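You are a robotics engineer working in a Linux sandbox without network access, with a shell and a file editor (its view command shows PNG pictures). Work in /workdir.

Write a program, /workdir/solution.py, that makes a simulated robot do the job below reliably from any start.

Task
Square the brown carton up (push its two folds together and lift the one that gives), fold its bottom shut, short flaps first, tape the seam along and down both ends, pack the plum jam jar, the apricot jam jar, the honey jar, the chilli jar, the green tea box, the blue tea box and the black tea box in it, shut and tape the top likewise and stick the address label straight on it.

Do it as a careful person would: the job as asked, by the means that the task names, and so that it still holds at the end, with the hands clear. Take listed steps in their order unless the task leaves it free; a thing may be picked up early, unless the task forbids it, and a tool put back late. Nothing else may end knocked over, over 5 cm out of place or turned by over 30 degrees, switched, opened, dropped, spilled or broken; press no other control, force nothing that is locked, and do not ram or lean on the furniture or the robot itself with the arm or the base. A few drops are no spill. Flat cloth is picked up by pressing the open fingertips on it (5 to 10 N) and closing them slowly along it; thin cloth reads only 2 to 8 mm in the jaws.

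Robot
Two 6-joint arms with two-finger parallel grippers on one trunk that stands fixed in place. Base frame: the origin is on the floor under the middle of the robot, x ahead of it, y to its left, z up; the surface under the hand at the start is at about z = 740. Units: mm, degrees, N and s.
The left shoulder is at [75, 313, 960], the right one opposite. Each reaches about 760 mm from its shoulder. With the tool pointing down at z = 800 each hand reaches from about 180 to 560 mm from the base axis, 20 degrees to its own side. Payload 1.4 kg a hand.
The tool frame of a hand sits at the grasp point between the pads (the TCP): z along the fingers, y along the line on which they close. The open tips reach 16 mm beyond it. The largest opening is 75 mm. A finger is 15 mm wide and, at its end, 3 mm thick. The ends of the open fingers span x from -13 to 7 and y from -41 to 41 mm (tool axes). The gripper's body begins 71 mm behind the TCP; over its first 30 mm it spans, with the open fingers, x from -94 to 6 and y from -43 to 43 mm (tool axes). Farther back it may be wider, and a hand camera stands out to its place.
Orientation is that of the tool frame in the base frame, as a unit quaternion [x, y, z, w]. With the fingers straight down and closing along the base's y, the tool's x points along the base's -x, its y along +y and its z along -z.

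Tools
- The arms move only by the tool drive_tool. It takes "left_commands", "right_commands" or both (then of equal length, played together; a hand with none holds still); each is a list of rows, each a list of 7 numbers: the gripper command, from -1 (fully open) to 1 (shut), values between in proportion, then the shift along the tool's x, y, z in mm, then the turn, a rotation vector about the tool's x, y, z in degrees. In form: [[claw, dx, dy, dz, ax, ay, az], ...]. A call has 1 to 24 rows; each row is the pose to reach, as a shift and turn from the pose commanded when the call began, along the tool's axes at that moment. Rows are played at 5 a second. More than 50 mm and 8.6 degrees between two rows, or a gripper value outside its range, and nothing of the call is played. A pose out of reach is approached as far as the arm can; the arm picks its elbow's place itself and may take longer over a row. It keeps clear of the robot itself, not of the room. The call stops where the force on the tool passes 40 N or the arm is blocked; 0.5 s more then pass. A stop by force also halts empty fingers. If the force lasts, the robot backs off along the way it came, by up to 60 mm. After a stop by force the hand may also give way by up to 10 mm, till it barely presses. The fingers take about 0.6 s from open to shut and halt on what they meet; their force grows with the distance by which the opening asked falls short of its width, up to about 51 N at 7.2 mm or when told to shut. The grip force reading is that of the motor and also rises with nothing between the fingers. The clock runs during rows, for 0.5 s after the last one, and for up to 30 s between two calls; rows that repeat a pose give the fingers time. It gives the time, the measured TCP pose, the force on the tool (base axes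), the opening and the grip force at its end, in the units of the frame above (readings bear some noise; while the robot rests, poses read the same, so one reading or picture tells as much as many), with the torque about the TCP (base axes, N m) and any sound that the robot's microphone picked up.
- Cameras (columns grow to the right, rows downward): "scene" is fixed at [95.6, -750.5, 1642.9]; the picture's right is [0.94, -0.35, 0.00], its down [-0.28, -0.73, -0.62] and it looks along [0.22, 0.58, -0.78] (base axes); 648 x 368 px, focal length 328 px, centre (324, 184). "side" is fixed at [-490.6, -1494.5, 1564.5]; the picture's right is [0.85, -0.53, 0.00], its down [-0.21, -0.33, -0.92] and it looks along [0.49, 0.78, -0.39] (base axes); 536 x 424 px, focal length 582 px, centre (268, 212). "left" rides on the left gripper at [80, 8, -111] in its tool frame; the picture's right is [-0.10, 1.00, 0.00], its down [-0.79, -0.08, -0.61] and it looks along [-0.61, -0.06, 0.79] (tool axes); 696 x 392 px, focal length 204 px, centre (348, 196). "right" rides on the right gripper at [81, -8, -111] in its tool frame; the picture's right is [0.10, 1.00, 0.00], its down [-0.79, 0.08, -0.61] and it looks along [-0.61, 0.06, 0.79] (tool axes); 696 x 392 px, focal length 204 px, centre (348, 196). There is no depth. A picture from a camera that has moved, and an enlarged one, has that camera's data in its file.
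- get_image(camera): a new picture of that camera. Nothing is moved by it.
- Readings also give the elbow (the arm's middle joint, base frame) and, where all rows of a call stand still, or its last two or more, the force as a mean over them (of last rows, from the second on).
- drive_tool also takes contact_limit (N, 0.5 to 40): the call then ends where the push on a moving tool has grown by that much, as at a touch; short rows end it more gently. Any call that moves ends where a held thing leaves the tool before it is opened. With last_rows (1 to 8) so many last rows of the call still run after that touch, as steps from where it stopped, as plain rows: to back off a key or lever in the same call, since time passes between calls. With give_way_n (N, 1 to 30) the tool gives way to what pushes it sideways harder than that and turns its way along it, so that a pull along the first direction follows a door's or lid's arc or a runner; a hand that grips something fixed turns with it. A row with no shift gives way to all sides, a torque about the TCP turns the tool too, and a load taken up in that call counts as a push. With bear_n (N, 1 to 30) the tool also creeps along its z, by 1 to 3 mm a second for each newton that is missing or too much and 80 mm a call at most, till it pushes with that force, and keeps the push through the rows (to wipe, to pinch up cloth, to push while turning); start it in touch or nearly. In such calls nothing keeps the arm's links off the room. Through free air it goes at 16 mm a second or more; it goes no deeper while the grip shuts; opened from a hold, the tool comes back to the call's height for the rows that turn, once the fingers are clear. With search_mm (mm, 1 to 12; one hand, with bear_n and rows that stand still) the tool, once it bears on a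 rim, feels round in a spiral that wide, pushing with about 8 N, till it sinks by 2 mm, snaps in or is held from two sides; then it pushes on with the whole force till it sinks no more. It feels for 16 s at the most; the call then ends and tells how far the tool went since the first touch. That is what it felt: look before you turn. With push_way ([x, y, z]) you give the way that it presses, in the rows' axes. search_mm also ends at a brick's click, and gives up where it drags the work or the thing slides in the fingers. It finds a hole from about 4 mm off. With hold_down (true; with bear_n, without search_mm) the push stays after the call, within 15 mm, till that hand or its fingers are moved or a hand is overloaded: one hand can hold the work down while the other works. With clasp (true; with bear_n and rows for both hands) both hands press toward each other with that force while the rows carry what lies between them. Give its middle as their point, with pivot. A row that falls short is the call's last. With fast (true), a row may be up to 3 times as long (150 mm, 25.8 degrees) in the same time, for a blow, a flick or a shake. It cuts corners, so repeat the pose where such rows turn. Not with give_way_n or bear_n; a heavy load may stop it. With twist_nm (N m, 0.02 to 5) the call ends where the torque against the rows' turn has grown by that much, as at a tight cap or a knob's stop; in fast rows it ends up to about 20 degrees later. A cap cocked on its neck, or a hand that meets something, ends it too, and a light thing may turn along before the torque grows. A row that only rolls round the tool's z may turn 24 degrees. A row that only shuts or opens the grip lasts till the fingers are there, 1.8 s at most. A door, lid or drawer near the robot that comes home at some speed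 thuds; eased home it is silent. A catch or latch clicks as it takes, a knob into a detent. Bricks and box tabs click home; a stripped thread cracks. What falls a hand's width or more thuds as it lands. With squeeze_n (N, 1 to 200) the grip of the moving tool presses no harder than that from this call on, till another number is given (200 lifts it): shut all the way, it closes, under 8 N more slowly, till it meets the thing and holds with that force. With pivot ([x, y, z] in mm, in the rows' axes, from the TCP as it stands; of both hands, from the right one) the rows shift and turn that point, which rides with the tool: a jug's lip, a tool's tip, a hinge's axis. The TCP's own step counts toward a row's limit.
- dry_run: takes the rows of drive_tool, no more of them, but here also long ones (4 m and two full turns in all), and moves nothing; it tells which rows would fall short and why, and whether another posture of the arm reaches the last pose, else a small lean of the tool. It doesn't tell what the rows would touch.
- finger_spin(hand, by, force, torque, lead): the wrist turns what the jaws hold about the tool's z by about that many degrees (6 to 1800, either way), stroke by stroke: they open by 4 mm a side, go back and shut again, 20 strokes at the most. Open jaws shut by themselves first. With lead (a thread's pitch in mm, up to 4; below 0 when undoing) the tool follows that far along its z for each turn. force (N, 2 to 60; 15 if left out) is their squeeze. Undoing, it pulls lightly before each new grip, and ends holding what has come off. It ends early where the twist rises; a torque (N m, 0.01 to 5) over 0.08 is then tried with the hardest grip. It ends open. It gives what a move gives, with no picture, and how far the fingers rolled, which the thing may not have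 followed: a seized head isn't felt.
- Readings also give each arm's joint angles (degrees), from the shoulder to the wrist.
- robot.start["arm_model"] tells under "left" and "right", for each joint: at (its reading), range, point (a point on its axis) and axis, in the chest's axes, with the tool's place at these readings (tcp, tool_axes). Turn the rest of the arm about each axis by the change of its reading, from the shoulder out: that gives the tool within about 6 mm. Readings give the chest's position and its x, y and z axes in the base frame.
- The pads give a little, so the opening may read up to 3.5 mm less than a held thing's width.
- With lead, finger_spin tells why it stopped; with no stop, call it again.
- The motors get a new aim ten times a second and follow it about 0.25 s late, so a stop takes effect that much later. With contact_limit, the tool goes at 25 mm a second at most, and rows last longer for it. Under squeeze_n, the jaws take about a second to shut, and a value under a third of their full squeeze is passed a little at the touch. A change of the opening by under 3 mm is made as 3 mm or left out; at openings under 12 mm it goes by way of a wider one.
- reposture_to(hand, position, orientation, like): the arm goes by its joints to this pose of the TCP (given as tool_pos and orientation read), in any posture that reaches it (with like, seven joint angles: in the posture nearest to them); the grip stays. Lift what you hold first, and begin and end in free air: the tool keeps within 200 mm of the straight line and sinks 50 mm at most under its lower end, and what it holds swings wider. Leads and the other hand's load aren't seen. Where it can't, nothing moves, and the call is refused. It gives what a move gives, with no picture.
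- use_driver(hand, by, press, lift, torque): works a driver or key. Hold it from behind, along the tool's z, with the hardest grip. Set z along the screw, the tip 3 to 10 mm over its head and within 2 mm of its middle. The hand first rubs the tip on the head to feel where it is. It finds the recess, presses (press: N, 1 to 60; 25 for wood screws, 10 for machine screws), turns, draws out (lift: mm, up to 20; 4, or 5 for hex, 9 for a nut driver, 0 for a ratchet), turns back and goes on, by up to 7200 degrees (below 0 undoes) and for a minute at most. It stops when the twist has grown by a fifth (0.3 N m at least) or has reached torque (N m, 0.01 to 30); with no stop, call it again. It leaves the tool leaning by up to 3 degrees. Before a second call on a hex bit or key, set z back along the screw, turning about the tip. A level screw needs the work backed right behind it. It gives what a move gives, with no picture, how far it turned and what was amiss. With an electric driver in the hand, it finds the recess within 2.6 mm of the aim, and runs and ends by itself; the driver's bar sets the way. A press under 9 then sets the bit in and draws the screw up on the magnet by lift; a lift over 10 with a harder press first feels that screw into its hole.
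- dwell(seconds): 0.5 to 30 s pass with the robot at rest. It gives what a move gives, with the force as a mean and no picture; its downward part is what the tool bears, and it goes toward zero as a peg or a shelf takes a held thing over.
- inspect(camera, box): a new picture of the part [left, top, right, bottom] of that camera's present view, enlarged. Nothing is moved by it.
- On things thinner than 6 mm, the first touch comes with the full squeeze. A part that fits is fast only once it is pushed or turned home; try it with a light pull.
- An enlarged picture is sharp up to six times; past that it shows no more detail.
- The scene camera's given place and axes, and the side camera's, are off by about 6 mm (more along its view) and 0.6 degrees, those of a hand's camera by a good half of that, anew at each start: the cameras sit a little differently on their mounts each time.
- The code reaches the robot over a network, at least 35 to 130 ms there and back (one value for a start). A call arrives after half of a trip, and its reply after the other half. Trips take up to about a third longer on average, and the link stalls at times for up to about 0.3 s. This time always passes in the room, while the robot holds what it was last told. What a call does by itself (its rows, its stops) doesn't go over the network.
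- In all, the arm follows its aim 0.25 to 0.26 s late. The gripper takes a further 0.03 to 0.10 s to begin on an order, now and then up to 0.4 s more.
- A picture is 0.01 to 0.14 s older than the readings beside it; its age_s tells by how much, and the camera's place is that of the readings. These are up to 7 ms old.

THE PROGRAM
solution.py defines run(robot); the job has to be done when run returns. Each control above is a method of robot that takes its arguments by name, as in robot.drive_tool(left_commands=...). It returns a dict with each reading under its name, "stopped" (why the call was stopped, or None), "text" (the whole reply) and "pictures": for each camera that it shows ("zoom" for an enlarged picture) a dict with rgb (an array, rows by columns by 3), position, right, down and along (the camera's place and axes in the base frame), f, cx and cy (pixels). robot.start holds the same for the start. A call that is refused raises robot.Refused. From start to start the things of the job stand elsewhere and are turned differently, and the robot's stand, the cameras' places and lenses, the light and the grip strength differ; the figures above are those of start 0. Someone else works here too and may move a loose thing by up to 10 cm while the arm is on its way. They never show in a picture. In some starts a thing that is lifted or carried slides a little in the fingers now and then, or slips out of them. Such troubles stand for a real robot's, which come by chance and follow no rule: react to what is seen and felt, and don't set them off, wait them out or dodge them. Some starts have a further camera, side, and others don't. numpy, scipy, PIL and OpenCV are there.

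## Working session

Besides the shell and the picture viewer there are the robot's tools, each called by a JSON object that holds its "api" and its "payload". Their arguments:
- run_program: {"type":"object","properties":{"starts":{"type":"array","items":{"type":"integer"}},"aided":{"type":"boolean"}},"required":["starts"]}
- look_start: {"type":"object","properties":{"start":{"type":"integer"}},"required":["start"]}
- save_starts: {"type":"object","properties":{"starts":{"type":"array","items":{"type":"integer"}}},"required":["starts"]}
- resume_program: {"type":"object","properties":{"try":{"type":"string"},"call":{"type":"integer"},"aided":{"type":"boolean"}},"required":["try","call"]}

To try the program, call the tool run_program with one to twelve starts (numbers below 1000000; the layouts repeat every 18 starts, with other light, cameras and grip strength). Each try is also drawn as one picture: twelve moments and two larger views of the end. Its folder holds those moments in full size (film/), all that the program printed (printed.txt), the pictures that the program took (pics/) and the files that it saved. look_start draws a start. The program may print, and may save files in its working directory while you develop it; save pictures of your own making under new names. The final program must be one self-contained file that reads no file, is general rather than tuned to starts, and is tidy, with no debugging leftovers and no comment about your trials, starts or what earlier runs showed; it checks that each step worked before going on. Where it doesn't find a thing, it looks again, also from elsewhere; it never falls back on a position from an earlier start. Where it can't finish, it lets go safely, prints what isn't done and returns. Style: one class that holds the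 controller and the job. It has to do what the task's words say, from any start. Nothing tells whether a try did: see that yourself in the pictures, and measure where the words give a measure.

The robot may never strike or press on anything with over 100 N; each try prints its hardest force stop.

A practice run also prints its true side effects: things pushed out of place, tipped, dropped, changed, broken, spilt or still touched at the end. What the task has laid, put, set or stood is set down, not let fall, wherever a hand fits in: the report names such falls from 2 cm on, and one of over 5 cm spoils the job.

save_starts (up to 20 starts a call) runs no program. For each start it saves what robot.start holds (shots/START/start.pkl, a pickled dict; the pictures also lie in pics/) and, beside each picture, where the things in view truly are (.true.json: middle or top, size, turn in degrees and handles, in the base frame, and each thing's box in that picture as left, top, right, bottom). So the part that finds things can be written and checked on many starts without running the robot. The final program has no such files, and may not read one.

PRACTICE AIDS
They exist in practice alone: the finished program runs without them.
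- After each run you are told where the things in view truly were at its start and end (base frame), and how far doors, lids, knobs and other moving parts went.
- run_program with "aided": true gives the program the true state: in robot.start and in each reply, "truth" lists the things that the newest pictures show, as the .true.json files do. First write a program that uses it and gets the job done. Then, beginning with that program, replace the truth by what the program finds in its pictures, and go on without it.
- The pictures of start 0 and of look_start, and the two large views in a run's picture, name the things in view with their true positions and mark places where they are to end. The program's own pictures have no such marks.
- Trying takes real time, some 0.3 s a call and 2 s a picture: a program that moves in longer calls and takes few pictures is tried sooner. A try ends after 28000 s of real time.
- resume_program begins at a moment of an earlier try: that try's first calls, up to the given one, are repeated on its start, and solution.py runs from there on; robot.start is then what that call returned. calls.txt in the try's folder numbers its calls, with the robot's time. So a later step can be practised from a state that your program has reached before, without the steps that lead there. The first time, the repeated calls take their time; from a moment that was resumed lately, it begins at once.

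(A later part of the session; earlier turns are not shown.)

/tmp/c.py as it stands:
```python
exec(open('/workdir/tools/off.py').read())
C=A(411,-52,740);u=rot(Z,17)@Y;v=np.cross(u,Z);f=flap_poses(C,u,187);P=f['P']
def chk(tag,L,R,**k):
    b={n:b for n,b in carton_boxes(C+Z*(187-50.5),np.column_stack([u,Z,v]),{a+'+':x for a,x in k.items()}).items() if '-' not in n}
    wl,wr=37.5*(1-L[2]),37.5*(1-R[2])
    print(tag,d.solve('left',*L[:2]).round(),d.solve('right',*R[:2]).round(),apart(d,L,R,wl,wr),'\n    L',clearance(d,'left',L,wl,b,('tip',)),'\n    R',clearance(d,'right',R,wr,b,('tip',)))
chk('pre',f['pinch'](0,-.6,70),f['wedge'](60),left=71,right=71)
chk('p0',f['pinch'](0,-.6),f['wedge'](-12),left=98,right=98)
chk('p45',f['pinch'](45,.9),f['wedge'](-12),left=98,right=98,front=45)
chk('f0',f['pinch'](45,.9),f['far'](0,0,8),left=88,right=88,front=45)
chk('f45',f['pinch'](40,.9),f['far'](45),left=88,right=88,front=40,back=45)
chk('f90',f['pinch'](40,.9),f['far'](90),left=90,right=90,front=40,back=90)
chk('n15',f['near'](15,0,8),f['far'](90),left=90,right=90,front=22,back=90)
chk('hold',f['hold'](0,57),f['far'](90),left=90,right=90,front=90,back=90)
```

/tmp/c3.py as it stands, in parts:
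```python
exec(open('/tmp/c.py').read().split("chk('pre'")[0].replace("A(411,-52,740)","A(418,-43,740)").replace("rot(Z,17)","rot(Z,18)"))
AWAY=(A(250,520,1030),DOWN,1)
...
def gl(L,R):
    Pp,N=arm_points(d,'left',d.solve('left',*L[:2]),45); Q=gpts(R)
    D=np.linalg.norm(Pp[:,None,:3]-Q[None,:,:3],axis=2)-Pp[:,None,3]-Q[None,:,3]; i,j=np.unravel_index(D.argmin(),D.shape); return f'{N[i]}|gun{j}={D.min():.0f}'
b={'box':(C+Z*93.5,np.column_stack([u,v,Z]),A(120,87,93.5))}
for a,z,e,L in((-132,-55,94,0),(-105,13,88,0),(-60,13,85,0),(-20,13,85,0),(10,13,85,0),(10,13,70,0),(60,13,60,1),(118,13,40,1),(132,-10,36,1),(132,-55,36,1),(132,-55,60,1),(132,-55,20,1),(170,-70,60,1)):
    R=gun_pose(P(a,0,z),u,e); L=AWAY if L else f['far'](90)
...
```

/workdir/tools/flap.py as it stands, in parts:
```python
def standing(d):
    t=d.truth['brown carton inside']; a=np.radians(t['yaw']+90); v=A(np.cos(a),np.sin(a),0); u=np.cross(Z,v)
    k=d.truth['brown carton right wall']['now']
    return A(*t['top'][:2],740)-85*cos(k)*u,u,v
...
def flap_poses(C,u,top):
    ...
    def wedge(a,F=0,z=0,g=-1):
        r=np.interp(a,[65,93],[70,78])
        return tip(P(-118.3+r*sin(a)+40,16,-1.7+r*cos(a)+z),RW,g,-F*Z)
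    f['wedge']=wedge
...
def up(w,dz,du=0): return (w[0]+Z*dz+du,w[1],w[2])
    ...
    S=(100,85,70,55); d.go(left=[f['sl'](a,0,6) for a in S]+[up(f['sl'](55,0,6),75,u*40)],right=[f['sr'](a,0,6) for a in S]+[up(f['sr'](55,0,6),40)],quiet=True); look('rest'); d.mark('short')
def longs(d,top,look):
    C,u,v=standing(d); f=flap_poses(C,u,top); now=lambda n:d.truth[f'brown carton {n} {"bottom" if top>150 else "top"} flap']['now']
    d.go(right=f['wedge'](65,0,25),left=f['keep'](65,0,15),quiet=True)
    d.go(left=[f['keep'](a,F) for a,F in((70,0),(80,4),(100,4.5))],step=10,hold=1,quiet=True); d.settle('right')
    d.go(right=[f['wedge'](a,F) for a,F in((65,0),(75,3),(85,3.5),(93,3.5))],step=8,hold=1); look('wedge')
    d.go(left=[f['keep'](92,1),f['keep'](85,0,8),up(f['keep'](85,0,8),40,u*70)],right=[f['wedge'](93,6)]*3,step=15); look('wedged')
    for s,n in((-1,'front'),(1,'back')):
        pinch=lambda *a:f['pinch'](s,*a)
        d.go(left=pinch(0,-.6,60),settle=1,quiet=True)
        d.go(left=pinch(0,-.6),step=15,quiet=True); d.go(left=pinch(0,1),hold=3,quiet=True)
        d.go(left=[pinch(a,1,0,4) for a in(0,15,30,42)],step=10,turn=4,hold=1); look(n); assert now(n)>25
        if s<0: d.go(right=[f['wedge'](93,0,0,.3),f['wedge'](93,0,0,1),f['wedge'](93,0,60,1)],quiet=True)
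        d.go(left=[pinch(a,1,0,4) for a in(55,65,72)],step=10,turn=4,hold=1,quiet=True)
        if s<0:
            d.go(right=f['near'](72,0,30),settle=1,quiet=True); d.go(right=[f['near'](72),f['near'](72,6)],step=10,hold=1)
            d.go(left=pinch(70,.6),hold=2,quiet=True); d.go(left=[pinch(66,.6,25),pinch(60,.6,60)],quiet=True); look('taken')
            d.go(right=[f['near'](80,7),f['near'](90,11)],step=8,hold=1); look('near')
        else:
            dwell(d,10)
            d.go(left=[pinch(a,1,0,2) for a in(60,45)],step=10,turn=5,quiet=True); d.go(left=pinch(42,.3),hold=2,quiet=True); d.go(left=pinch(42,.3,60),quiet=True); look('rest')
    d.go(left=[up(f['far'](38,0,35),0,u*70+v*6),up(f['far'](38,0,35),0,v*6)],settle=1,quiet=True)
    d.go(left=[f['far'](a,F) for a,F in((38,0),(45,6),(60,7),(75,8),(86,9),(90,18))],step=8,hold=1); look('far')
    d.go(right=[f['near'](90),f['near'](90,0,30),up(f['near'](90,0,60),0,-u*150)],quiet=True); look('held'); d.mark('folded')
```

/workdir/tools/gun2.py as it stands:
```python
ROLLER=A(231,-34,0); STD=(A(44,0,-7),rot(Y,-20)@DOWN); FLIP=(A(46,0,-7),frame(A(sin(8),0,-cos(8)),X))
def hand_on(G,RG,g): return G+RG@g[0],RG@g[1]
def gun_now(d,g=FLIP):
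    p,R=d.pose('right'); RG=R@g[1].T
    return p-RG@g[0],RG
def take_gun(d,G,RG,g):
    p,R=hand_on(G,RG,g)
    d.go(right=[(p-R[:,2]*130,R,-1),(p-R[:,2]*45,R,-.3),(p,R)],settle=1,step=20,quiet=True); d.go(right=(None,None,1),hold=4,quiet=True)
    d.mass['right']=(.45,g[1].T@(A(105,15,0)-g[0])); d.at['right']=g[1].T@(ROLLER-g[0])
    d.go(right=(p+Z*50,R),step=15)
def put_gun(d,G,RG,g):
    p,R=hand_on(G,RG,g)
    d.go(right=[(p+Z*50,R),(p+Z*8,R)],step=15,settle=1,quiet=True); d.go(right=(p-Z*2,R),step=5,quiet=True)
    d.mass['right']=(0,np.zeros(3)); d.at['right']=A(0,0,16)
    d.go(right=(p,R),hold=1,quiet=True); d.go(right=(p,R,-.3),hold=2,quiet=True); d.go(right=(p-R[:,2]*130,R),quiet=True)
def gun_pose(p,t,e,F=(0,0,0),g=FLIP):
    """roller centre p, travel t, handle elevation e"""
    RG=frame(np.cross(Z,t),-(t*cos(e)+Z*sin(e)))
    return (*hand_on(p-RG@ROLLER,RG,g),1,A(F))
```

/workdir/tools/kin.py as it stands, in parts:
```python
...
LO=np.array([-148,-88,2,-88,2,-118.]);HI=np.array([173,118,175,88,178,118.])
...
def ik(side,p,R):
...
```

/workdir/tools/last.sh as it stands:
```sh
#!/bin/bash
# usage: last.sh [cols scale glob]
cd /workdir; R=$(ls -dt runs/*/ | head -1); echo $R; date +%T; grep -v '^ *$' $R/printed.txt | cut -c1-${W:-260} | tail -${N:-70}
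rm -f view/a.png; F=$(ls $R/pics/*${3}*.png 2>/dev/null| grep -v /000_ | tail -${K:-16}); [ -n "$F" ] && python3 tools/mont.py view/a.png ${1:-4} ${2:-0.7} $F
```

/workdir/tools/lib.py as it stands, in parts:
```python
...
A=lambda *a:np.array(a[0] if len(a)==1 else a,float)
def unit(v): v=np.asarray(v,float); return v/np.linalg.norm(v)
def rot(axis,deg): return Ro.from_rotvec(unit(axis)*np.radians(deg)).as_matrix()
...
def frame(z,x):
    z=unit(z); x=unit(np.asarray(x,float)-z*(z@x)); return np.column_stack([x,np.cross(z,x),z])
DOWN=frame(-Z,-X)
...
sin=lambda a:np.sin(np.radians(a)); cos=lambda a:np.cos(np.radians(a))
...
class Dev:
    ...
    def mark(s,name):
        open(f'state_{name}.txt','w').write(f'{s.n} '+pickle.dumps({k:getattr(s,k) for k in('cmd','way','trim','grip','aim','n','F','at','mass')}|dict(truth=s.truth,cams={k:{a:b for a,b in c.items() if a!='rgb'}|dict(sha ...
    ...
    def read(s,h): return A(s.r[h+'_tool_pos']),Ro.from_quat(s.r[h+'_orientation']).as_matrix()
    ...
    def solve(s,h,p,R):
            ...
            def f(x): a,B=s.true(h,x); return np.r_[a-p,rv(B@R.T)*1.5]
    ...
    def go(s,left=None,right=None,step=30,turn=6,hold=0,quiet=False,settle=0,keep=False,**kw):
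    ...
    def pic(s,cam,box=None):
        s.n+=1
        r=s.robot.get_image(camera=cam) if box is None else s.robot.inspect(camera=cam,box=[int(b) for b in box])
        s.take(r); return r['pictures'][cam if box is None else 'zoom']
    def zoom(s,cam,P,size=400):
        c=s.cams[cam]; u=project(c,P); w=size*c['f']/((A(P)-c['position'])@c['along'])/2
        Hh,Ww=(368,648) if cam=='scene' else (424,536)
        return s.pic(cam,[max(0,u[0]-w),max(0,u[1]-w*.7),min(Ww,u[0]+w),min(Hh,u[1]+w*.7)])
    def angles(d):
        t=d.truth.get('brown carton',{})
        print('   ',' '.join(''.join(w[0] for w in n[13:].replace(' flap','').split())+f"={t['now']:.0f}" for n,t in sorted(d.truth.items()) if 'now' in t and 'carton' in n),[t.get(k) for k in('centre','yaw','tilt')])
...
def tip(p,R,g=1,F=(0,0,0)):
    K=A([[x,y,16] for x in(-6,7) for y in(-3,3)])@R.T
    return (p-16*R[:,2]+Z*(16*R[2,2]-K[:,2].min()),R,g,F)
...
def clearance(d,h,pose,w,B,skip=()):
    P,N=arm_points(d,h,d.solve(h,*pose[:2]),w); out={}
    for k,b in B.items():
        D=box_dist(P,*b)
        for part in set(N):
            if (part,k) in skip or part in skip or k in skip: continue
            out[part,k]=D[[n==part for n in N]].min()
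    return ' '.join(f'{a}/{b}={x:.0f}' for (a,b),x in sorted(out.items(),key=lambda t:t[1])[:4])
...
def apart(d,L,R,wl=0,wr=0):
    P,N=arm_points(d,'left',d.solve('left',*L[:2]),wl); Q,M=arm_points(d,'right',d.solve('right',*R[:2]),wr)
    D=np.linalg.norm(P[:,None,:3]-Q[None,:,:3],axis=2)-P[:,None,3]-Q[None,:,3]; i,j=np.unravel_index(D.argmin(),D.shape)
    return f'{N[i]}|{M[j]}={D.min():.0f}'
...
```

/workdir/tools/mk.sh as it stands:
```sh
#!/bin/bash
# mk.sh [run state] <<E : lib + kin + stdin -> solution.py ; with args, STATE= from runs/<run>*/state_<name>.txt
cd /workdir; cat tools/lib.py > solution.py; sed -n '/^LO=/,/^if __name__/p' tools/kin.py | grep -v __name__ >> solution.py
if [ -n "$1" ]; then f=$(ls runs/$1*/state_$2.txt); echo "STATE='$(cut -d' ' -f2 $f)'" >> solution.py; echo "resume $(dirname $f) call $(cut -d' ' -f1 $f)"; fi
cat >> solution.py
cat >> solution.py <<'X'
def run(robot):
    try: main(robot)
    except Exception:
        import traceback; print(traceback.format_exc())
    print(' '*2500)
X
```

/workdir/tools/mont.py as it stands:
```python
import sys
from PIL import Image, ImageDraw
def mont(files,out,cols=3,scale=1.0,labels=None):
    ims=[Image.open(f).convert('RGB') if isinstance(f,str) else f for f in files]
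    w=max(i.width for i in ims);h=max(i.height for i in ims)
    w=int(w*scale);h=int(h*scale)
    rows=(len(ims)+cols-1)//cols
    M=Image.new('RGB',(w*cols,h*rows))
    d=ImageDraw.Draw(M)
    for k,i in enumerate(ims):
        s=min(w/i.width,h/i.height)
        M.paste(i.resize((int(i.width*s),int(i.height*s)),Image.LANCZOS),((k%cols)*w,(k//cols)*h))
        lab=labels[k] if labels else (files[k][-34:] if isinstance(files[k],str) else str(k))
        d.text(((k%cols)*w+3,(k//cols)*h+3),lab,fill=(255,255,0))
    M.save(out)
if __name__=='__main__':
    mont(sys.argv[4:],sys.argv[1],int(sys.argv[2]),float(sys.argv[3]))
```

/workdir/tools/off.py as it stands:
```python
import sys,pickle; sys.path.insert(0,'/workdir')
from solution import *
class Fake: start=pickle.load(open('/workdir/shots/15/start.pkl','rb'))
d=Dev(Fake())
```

```bash
cd /workdir
cat > /tmp/s5.py <<'E'
exec(open('/workdir/tools/off.py').read())
def marg(h,w):
    q,m=ik(h,*w[:2]); lo=LO.copy(); lo[2]=25
    return min(m,(q-lo).min())
top=187
for yaw in(45,52,60):
  for Cx,Cy in((410,-40),(410,-80),(410,-120),(450,-40),(450,-80),(450,-120)):
    C=A(Cx,Cy,740);u=rot(Z,yaw)@Y;v=np.cross(u,Z); f=flap_poses(C,u,top); P=f['P']
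    def pin(s,a,phi):
        T=rot(u,-s*a); return P(0,85*s,0)+T@(103*u+64*Z),T@frame(-Z*cos(phi)-u*sin(phi),u)
    o=[]
    for phi in(73,60,45): o.append(f"phi{phi}: n={min(marg('left',pin(-1,a,phi)) for a in(45,60,72)):.0f} f={min(marg('left',pin(1,a,phi)) for a in(0,30,55,72)):.0f}")
    print(yaw,Cx,Cy,*o,'near=%.0f far=%.0f'%(min(marg('right',f['near'](a,0,z)) for a,z in((72,30),(90,0))),min(marg('left',f['far'](a,0,z)) for a,z in((38,35),(90,0)))),
      'gun=%.0f'%min(marg('right',gun_pose(P(a,0,z),u,e)) for a,z,e in((-160,-50,94),(-120,15,93),(-20,13,80),(110,13,42),(132,-55,40),(175,-70,60))))
E
python3 /tmp/s5.py
```

```text
45 410 -40 phi73: n=12 f=12 phi60: n=25 f=24 phi45: n=25 f=27 near=23 far=53 gun=42
45 410 -80 phi73: n=14 f=15 phi60: n=28 f=32 phi45: n=30 f=24 near=24 far=60 gun=38
45 410 -120 phi73: n=16 f=20 phi60: n=29 f=36 phi45: n=36 f=23 near=24 far=59 gun=32
45 450 -40 phi73: n=16 f=13 phi60: n=33 f=27 phi45: n=23 f=32 near=18 far=59 gun=43
45 450 -80 phi73: n=17 f=17 phi60: n=32 f=31 phi45: n=28 f=30 near=20 far=59 gun=38
45 450 -120 phi73: n=20 f=21 phi60: n=33 f=36 phi45: n=32 f=27 near=21 far=57 gun=33
52 410 -40 phi73: n=10 f=15 phi60: n=21 f=29 phi45: n=32 f=19 near=21 far=54 gun=38
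52 410 -80 phi73: n=12 f=19 phi60: n=25 f=29 phi45: n=36 f=17 near=22 far=60 gun=32
52 410 -120 phi73: n=15 f=24 phi60: n=26 f=27 phi45: n=42 f=16 near=22 far=58 gun=24
52 450 -40 phi73: n=14 f=16 phi60: n=28 f=32 phi45: n=31 f=24 near=15 far=60 gun=37
52 450 -80 phi73: n=16 f=20 phi60: n=28 f=35 phi45: n=37 f=21 near=17 far=59 gun=33
52 450 -120 phi73: n=18 f=24 phi60: n=30 f=32 phi45: n=42 f=19 near=18 far=57 gun=25
60 410 -40 phi73: n=9 f=20 phi60: n=17 f=21 phi45: n=27 f=12 near=19 far=56 gun=31
60 410 -80 phi73: n=12 f=25 phi60: n=22 f=19 phi45: n=32 f=11 near=20 far=57 gun=22
60 410 -120 phi73: n=15 f=29 phi60: n=25 f=17 phi45: n=37 f=11 near=19 far=55 gun=15
60 450 -40 phi73: n=12 f=20 phi60: n=24 f=27 phi45: n=35 f=15 near=11 far=59 gun=31
60 450 -80 phi73: n=15 f=25 phi60: n=25 f=24 phi45: n=40 f=14 near=13 far=58 gun=23
60 450 -120 phi73: n=18 f=30 phi60: n=27 f=22 phi45: n=41 f=13 near=14 far=55 gun=16
```

```bash
cd /workdir; python3 - <<'E'
s=open('tools/flap.py').read()
s=s.replace("def longs(d,top,look):","def longs(d,top,look,goal=None):")
s=s.replace("""        if s<0: d.go(right=[f['wedge'](93,0,0,.3),f['wedge'](93,0,0,1),f['wedge'](93,0,60,1)],quiet=True)
""","""        if s<0:
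            d.go(right=[f['wedge'](93,0,0,.3),f['wedge'](93,0,0,1),f['wedge'](93,0,70,1)],quiet=True)
            if goal:
                y0=np.degrees(np.arctan2(v[1],v[0])); S=[flap_poses(C+(goal[0]-C)*t,rot(Z,y0+(goal[1]-y0)*t)@Y,top) for t in np.linspace(0,1,7)[1:]]
                d.go(left=[g['pinch'](s,42,1,0,2) for g in S],right=[g['wedge'](93,0,70,1) for g in S],step=12,turn=3,hold=2); look('swung')
                C=goal[0]; u=rot(Z,goal[1])@Y; v=np.cross(u,Z); f=S[-1]
""")
s=s.replace("return tip(P(-118.3+r*sin(a)+40,16,","return tip(P(-118.3+r*sin(a)+40+np.interp(a,[65,93],[0,5]),16,")
s=s.replace("right=[f['wedge'](93,6)]*3","right=[(*f['wedge'](91,5.5)[:3],-5.5*Z+u*1)]*3")
open('tools/flap.py','w').write(s)
E
cat > tools/tape.py <<'E'
def fetch_gun(d,C,u,top):
    v=np.cross(u,Z); p,R=hand_on(*PARK,FLIP); d.go(right=[(A(380,-300,1000),DOWN),(p+Z*200,R)],quiet=True)
    take_gun(d,*PARK,FLIP); d.go(right=(p+Z*200,R),quiet=True)
    d.go(right=gun_pose(C+Z*(top-20)-175*u,u,92),quiet=True)
def tape(d,top,look,N=6.5):
    C,u,v=standing(d); f=flap_poses(C,u,top); P=f['P']
    def at(): G,RG=gun_now(d); return (G+RG@ROLLER-P(0,0,0))@np.column_stack([u,v,Z])
    G=lambda a,z,e,F=(0,0,0):gun_pose(P(a,0,z),u,e,F)
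    d.go(right=G(-150,-50,94),settle=2,quiet=True)
    d.go(right=[G(-130,-50,94),G(-130,-50,94,N*u),G(-130,-50,94,N*u),G(-130,-10,94,N*u)],step=8,hold=1,quiet=True); print('wall',at())
    for z in range(-5,40,5):
        d.go(right=G(-130,z,94,2*u),step=8,hold=1,quiet=True); print(z,at())
        if at()[0]>-119: break
    d.go(right=[G(-112,16,92),G(-110,14,92,-N*Z)],step=6,hold=1,quiet=True); print('down',at()); look('down')
    d.go(right=[G(-60,14,86,-8*Z),G(-15,14,84,-10*Z)],step=8,hold=1,quiet=True); print('half',at())
    n=unit(v*cos(30)+u*sin(30)); RA=frame(-Z*cos(45)-n*sin(45),n*cos(60)+np.cross(Z,n)*sin(60))
    anchor=lambda z,F=0:tip(P(20,62,1.7+z),RA,1,-F*Z)
    d.go(left=[f['far'](90),f['far'](90,0,25),up(anchor(30),0,u*25),anchor(10)],quiet=True); d.go(left=[anchor(0),anchor(0,15)],step=8,hold=1); look('anchor')
    d.go(right=[G(60,14,62,-8*Z),G(108,14,45,-N*Z)],step=8,turn=3,hold=1,quiet=True); print('end',at())
    d.go(right=[G(112,14,42),G(130,14,42),G(138,0,42),G(134,-10,42)],step=8,hold=1,quiet=True); print('round',at())
    d.go(right=[G(131,-10,42,-N*u),G(131,-10,42,-N*u),G(131,-50,40,-N*u)],step=8,hold=1,quiet=True); print('wall',at()); look('wall'); d.mark('wall')
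    d.go(right=G(131,-50,58,-3*u),turn=3,hold=1,quiet=True); print('tilt',at())
    for a in(140,150,165,180): d.go(right=G(a,-55,58),step=8,hold=1,quiet=True); print(a,at())
    look('off')
    d.go(right=[G(180,50,62),G(60,50,80),G(-170,50,90)],step=20,quiet=True); d.go(left=[anchor(0),anchor(40)],quiet=True); d.mark('taped')
E
cat > /tmp/m.py <<'E'
def main(robot):
    d=Dev(robot,state=STATE)
    def look(tag=''): d.zoom('scene',A(430,-60,900),480); print(tag,end=''); d.angles()
    longs(d,187,look,(A(430,-70,740),54))
    C,u,v=standing(d); assert d.truth['brown carton front bottom flap']['now']>70
    fetch_gun(d,C,u,187); d.mark('gun')
    tape(d,187,look)
    d.go(left=(C+Z*200+u*200,frame(-Z*cos(20)-u*sin(20),u),-1),quiet=True); d.pic('left'); look()
E
cat tools/flap.py tools/gun2.py tools/tape.py /tmp/m.py | tools/mk.sh 033 short
cat > /tmp/c4.py <<'E'
exec(open('/tmp/c3.py').read().split("for a,z,e,L in")[0].replace('exec(open(\'/tmp/c.py\').read().split("chk(\'pre\'")[0].replace("A(411,-52,740)","A(418,-43,740)").replace("rot(Z,17)","rot(Z,18)"))','exec(open(\'/tmp/c.py\').read().split("chk(\'pre\'")[0].replace("A(411,-52,740)","A(430,-70,740)").replace("rot(Z,17)","rot(Z,54)"))'))
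n=unit(v*cos(30)+u*sin(30))
for ro in(60,30,0,-30):
  RA=frame(-Z*cos(45)-n*sin(45),n*cos(ro)+np.cross(Z,n)*sin(ro)); L=tip(P(20,62,1.7),RA); print(ro,d.solve('left',*L[:2]).round(),clearance(d,'left',L,0,b,('tip',))[:40])
  for a,z,e in((-15,13,84),(30,13,72),(60,13,62),(108,13,45),(131,-50,40),(180,50,62),(60,50,80)):
    R=gun_pose(P(a,0,z),u,e); print('   ',apart(d,L,R,0,22),gl(L,R),end='')
  print()
E
python3 /tmp/c4.py
```

```text
resume runs/033_start15 call 57
60 [25. 41. 64. 53. 48.  7.] finger/box=11 body/box=67 camera/box=75 
    body|tip=108 tip|gun20=31    body|tip=107 tip|gun20=15    forearm|tip=113 tip|gun20=31    forearm|tip=113 finger|gun9=70    upper|finger=123 upper|gun0=76    elbow|tip=82 elbow|gun3=82    forearm|tip=118 finger|gun20=32
30 [ 27.  38.  66.  52.  48. -20.] finger/box=12 body/box=71 camera/box=80 
    body|tip=69 finger|gun17=36    body|tip=82 tip|gun20=16    forearm|tip=102 tip|gun20=24    forearm|tip=108 finger|gun20=61    upper|finger=121 upper|gun0=72    elbow|tip=81 elbow|gun2=73    forearm|tip=104 finger|gun20=29
0 [ 29.  32.  75.  48.  49. -56.] finger/box=15 body/box=65 motor/box=104 
    body|tip=73 finger|gun17=42    body|tip=48 finger|gun17=8    body|tip=66 finger|gun19=4    forearm|tip=99 finger|gun9=34    upper|finger=122 finger|gun10=66    forearm|tip=73 elbow|gun1=65    body|tip=86 finger|gun18=10
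-30 [ 29.  25.  87.  42.  49. -95.] finger/box=12 body/box=57 motor/box=95 s
    body|tip=77 tip|gun20=33    body|tip=51 finger|gun17=9    body|tip=68 finger|gun10=8    forearm|tip=89 finger|gun8=14    body|tip=119 finger|gun10=21    forearm|tip=67 body|gun8=46    body|tip=87 finger|gun19=8
```

```bash
cd /workdir; sed -i 's/P(20,62,1.7+z)/P(20,68,1.7+z)/' tools/tape.py; cat tools/flap.py tools/gun2.py tools/tape.py /tmp/m.py | tools/mk.sh 033 short
```

```text
resume runs/033_start15 call 57
```

{"api": "resume_program", "payload": {"try": "runs/033_start15", "call": 57, "aided": true}}

```text
start 15: the program ran to its end; ended at 213 s after 42 calls; force stops 0; side effects: parcel back bottom is still touched; parcel front bottom is still touched; picture: runs/044_start15/film.png
truly, at the start (base frame, mm): brown carton middle [463.0, 70.0, 742.0], turned -90.0 degrees; plum jam jar middle [343.0, 237.0, 771.0], turned -158.0 degrees; brown carton inside top [418.0, 70.0, 828.0], turned -90.0 degrees; apricot jam jar middle [340.0, 377.0, 771.0], turned 73.0 degrees; honey jar middle [478.0, 342.0, 771.0], turned -95.0 degrees; chilli jar middle [429.0, 412.0, 771.0], turned 163.0 degrees; green tea box middle [541.0, 331.0, 774.0], turned 80.0 degrees; blue tea box middle [631.0, 294.0, 774.0], turned 121.0 degrees; black tea box middle [644.0, 83.0, 774.0], turned -38.0 degrees; address label middle [513.0, -455.0, 815.0], turned -90.0 degrees; brown carton back bottom flap middle [369.0, -100.0, 752.0], turned to 0.0 degrees (shut 90.0, open 0.0); brown carton front bottom flap middle [369.0, 70.0, 742.0], turned to 0.0 degrees (shut 90.0, open 0.0); brown carton right bottom flap middle [373.0, -135.0, 745.0], turned to -0.0 degrees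 (shut 90.0, open 0.0); brown carton left bottom flap middle [373.0, 105.0, 749.0], turned to 0.0 degrees (shut 90.0, open 0.0); brown carton back wall middle [463.0, -100.0, 752.0], turned to 178.0 degrees (shut 90.0, open 0.0); brown carton right wall middle [463.0, -135.0, 745.0], turned to 2.0 degrees (shut 90.0, open 0.0)
truly, at the end (base frame, mm): brown carton middle [384.0, -130.0, 876.0], turned -34.0 degrees; plum jam jar middle [343.0, 237.0, 771.0], turned -158.0 degrees; brown carton inside top [433.0, -58.0, 921.0], turned -34.0 degrees; apricot jam jar middle [340.0, 377.0, 771.0], turned 73.0 degrees; honey jar middle [478.0, 342.0, 771.0], turned -95.0 degrees; chilli jar middle [429.0, 412.0, 771.0], turned 163.0 degrees; green tea box middle [541.0, 331.0, 774.0], turned 80.0 degrees; blue tea box middle [631.0, 294.0, 774.0], turned 121.0 degrees; black tea box middle [644.0, 83.0, 774.0], turned -38.0 degrees; address label middle [513.0, -455.0, 815.0], turned -90.0 degrees; brown carton left bottom flap middle [369.0, -16.0, 923.0], turned to 90.0 degrees (shut 90.0, open 0.0); brown carton left wall middle [335.0, 10.0, 876.0], turned to 88.5 degrees (shut 90.0, open 0.0); brown carton front bottom flap middle [408.0, -94.0, 927.0], turned to 90.3 degrees (shut 90.0, open 0.0); brown carton back bottom flap middle [461.0, -25.0, 927.0], turned to 90.3 degrees (shut 90.0, open 0.0); brown carton back wall middle [486.0, 11.0, 876.0], turned to 91.5 degrees (shut 90.0, open 0.0); brown carton right bottom flap middle [500.0, -103.0, 923.0], turned to 90.0 degrees (shut 90.0, open 0.0)
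truly, parts that move: brown carton back bottom flap turns from 90 (shut) to 0 (open) degrees: 0 at the start, -1.4 to 90.3 on the way, 90.3 at the end; brown carton front bottom flap turns from 90 (shut) to 0 (open) degrees: 0 at the start, -1.4 to 90.3 on the way, 90.3 at the end; brown carton right bottom flap turns from 90 (shut) to 0 (open) degrees: -0 at the start, -0 to 97 on the way, 90 at the end; brown carton left bottom flap turns from 90 (shut) to 0 (open) degrees: 0 at the start, 0 to 111.5 on the way, 90 at the end; brown carton back wall turns from 90 (shut) to 0 (open) degrees: 178 at the start, 91.3 to 178 on the way, 91.5 at the end; brown carton right wall turns from 90 (shut) to 0 (open) degrees: 2 at the start, 2 to 88.7 on the way, 88.5 at the end; brown carton left wall turns from 90 (shut) to 0 (open) degrees: 87.7 at the start, 87.7 to 88.7 on the way, 88.5 at the end; brown carton right top flap turns from 90 (shut) to 0 (open) degrees: 0 at the start, 0 to 0 on the way, 0 at the end
```

```bash
cd /workdir; W=170 K=8 tools/last.sh 4 .6
```

```text
runs/044_start15/
11:41:09
!! out of reach right [ 431.9 -133.8 1020.3] [10. 30. 65. 86. 68. 83.] [-0.  0. -1.  1. -3. -2.]
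[61] go t=146 r p=[419.9 -52.1 932.7] e=[-1.8 -7.3 -5.9] r=[-2.1  0.8 -0.3] F=[ 0.7 -0.8  1.8] w=74.9 q=[36 32 74 58 98 14] 
wedge    bb=-1 bt=1 bw=92 fb=-1 ft=-0 lb=111 lt=1 lw=88 rb=95 rt=0 rw=88 [[328.0, -74.0, 876.0], -73.0, 90]
[63] go t=148 l p=[371.9  88.2 995.5] e=[ 2.  -0.5  3.4] r=[-0.3 -1.   0.5] F=[ 0.2  0.5 -0.2] w=49.5 q=[ 21 -10 123  17  48 -31] 
[63] go t=148 r p=[419.9 -51.7 930.8] e=[ -2.   -6.1 -10.6] r=[-2.3  1.1 -0.3] F=[-1.8 -2.3  0.9] w=74.9 q=[36 32 74 58 98 14] 
wedged    bb=-1 bt=1 bw=92 fb=-1 ft=-0 lb=94 lt=1 lw=88 rb=97 rt=0 rw=88 [[328.0, -74.0, 876.0], -73.0, 90]
[69] go t=157 l p=[341.2  33.8 970.6] e=[-1.4 -0.1 -4. ] r=[ 0.3 -0.5 -0.6] F=[-2.4  1.2  3.4] w=2.7 q=[ 21   2 137 -25  28  22] 
front    bb=-1 bt=1 bw=91 fb=41 ft=-0 lb=92 lt=1 lw=89 rb=97 rt=0 rw=89 [[330.0, -73.0, 876.0], -74.0, 90]
[72] go t=164 l p=[321.7 -43.1 974.2] e=[-0.2  0.5 -0.3] r=[ 0.3 -0.9 -0.1] F=[0.1 1.7 3.7] w=2.7 q=[ 52  -5 149 -46  94  47] 
[72] go t=164 r p=[ 433.   -59.4 1011.5] e=[ 0.6 -0.6  2.9] r=[ 0.4 -0.2 -0.1] F=[-2.6 -1.1 -1.6] w=0.0 q=[ 32  34  52  75  83 -24] 
swung    bb=-1 bt=1 bw=91 fb=40 ft=-0 lb=88 lt=1 lw=89 rb=85 rt=0 rw=89 [[381.0, -133.0, 878.0], -36.0, 90]
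[76] go t=170 r p=[ 449.4 -125.7  959.2] e=[-1.4  0.8 -5.5] r=[0.2 0.8 0.2] F=[0.1 0.3 3.4] w=74.9 q=[ 23  29  72  63  80 -33] 
taken    bb=-1 bt=1 bw=92 fb=69 ft=-0 lb=89 lt=1 lw=88 rb=88 rt=0 rw=88 [[386.0, -128.0, 877.0], -35.0, 90]
[80] go t=174 r p=[ 452.7 -120.7  943.2] e=[ 0.2  3.4 -2.9] r=[0.2 0.4 0.5] F=[ 0.1  1.2 13.9] w=74.5 q=[ 24  30  75  59  80 -33] 
near    bb=-1 bt=1 bw=92 fb=90 ft=-0 lb=90 lt=1 lw=88 rb=90 rt=0 rw=88 [[385.0, -128.0, 876.0], -35.0, 90]
[86] go t=184 l p=[375.4  32.6 971.6] e=[ 3.9  7.9 -2.9] r=[0.2 0.4 2.2] F=[4.1 0.3 2.3] w=2.7 q=[ 58  -3 145 -41 125 -30] 
back    bb=42 bt=1 bw=92 fb=90 ft=1 lb=90 lt=1 lw=88 rb=90 rt=0 rw=88 [[384.0, -130.0, 876.0], -34.0, 90]
rest    bb=42 bt=1 bw=92 fb=90 ft=1 lb=90 lt=1 lw=88 rb=90 rt=0 rw=88 [[384.0, -129.0, 876.0], -34.0, 90]
[96] go t=210 l p=[358.1 -18.5 930.9] e=[-14.    8.8 -13.7] r=[ 2.9  3.7 -1.5] F=[-3.4  4.4 22.4] w=44.9 q=[ 51   7 115  11  99  13] 
far    bb=90 bt=1 bw=92 fb=90 ft=1 lb=90 lt=1 lw=88 rb=90 rt=0 rw=88 [[384.0, -129.0, 876.0], -34.0, 90]
!! out of reach right [ 533.4 -182.8  996.1] [ 13.  51.  26.  86.  78. -43.] [-1. -0. -1.  1. -3. -0.]
held    bb=90 bt=1 bw=92 fb=90 ft=1 lb=90 lt=1 lw=88 rb=90 rt=0 rw=88 [[384.0, -130.0, 876.0], -34.0, 90]
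Traceback (most recent call last):
  File "solution.py", line 335, in run
    try: main(robot)
         ~~~~^^^^^^^
  File "solution.py", line 331, in main
    fetch_gun(d,C,u,187); d.mark('gun')
    ~~~~~~~~~^^^^^^^^^^^
  File "solution.py", line 302, in fetch_gun
    v=np.cross(u,Z); p,R=hand_on(*PARK,FLIP); d.go(right=[(A(380,-300,1000),DOWN),(p+Z*200,R)],quiet=True)
                                  ^^^^
NameError: name 'PARK' is not defined
```

View /workdir/view/a.png

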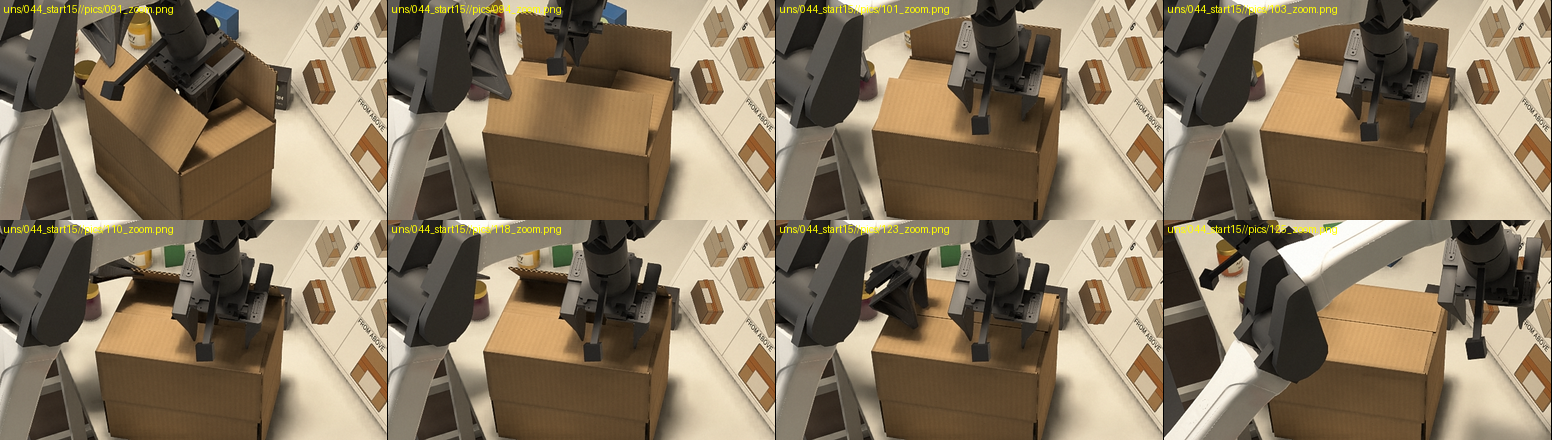

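```bash
cd /workdir
echo 'PARK=(A(299,-473,769),rot(Z,51))' >> tools/gun2.py; sed -i '/^    longs(d/d' /tmp/m.py; cat tools/flap.py tools/gun2.py tools/tape.py /tmp/m.py | tools/mk.sh 044 folded
```

```text
resume runs/044_start15 call 99
```

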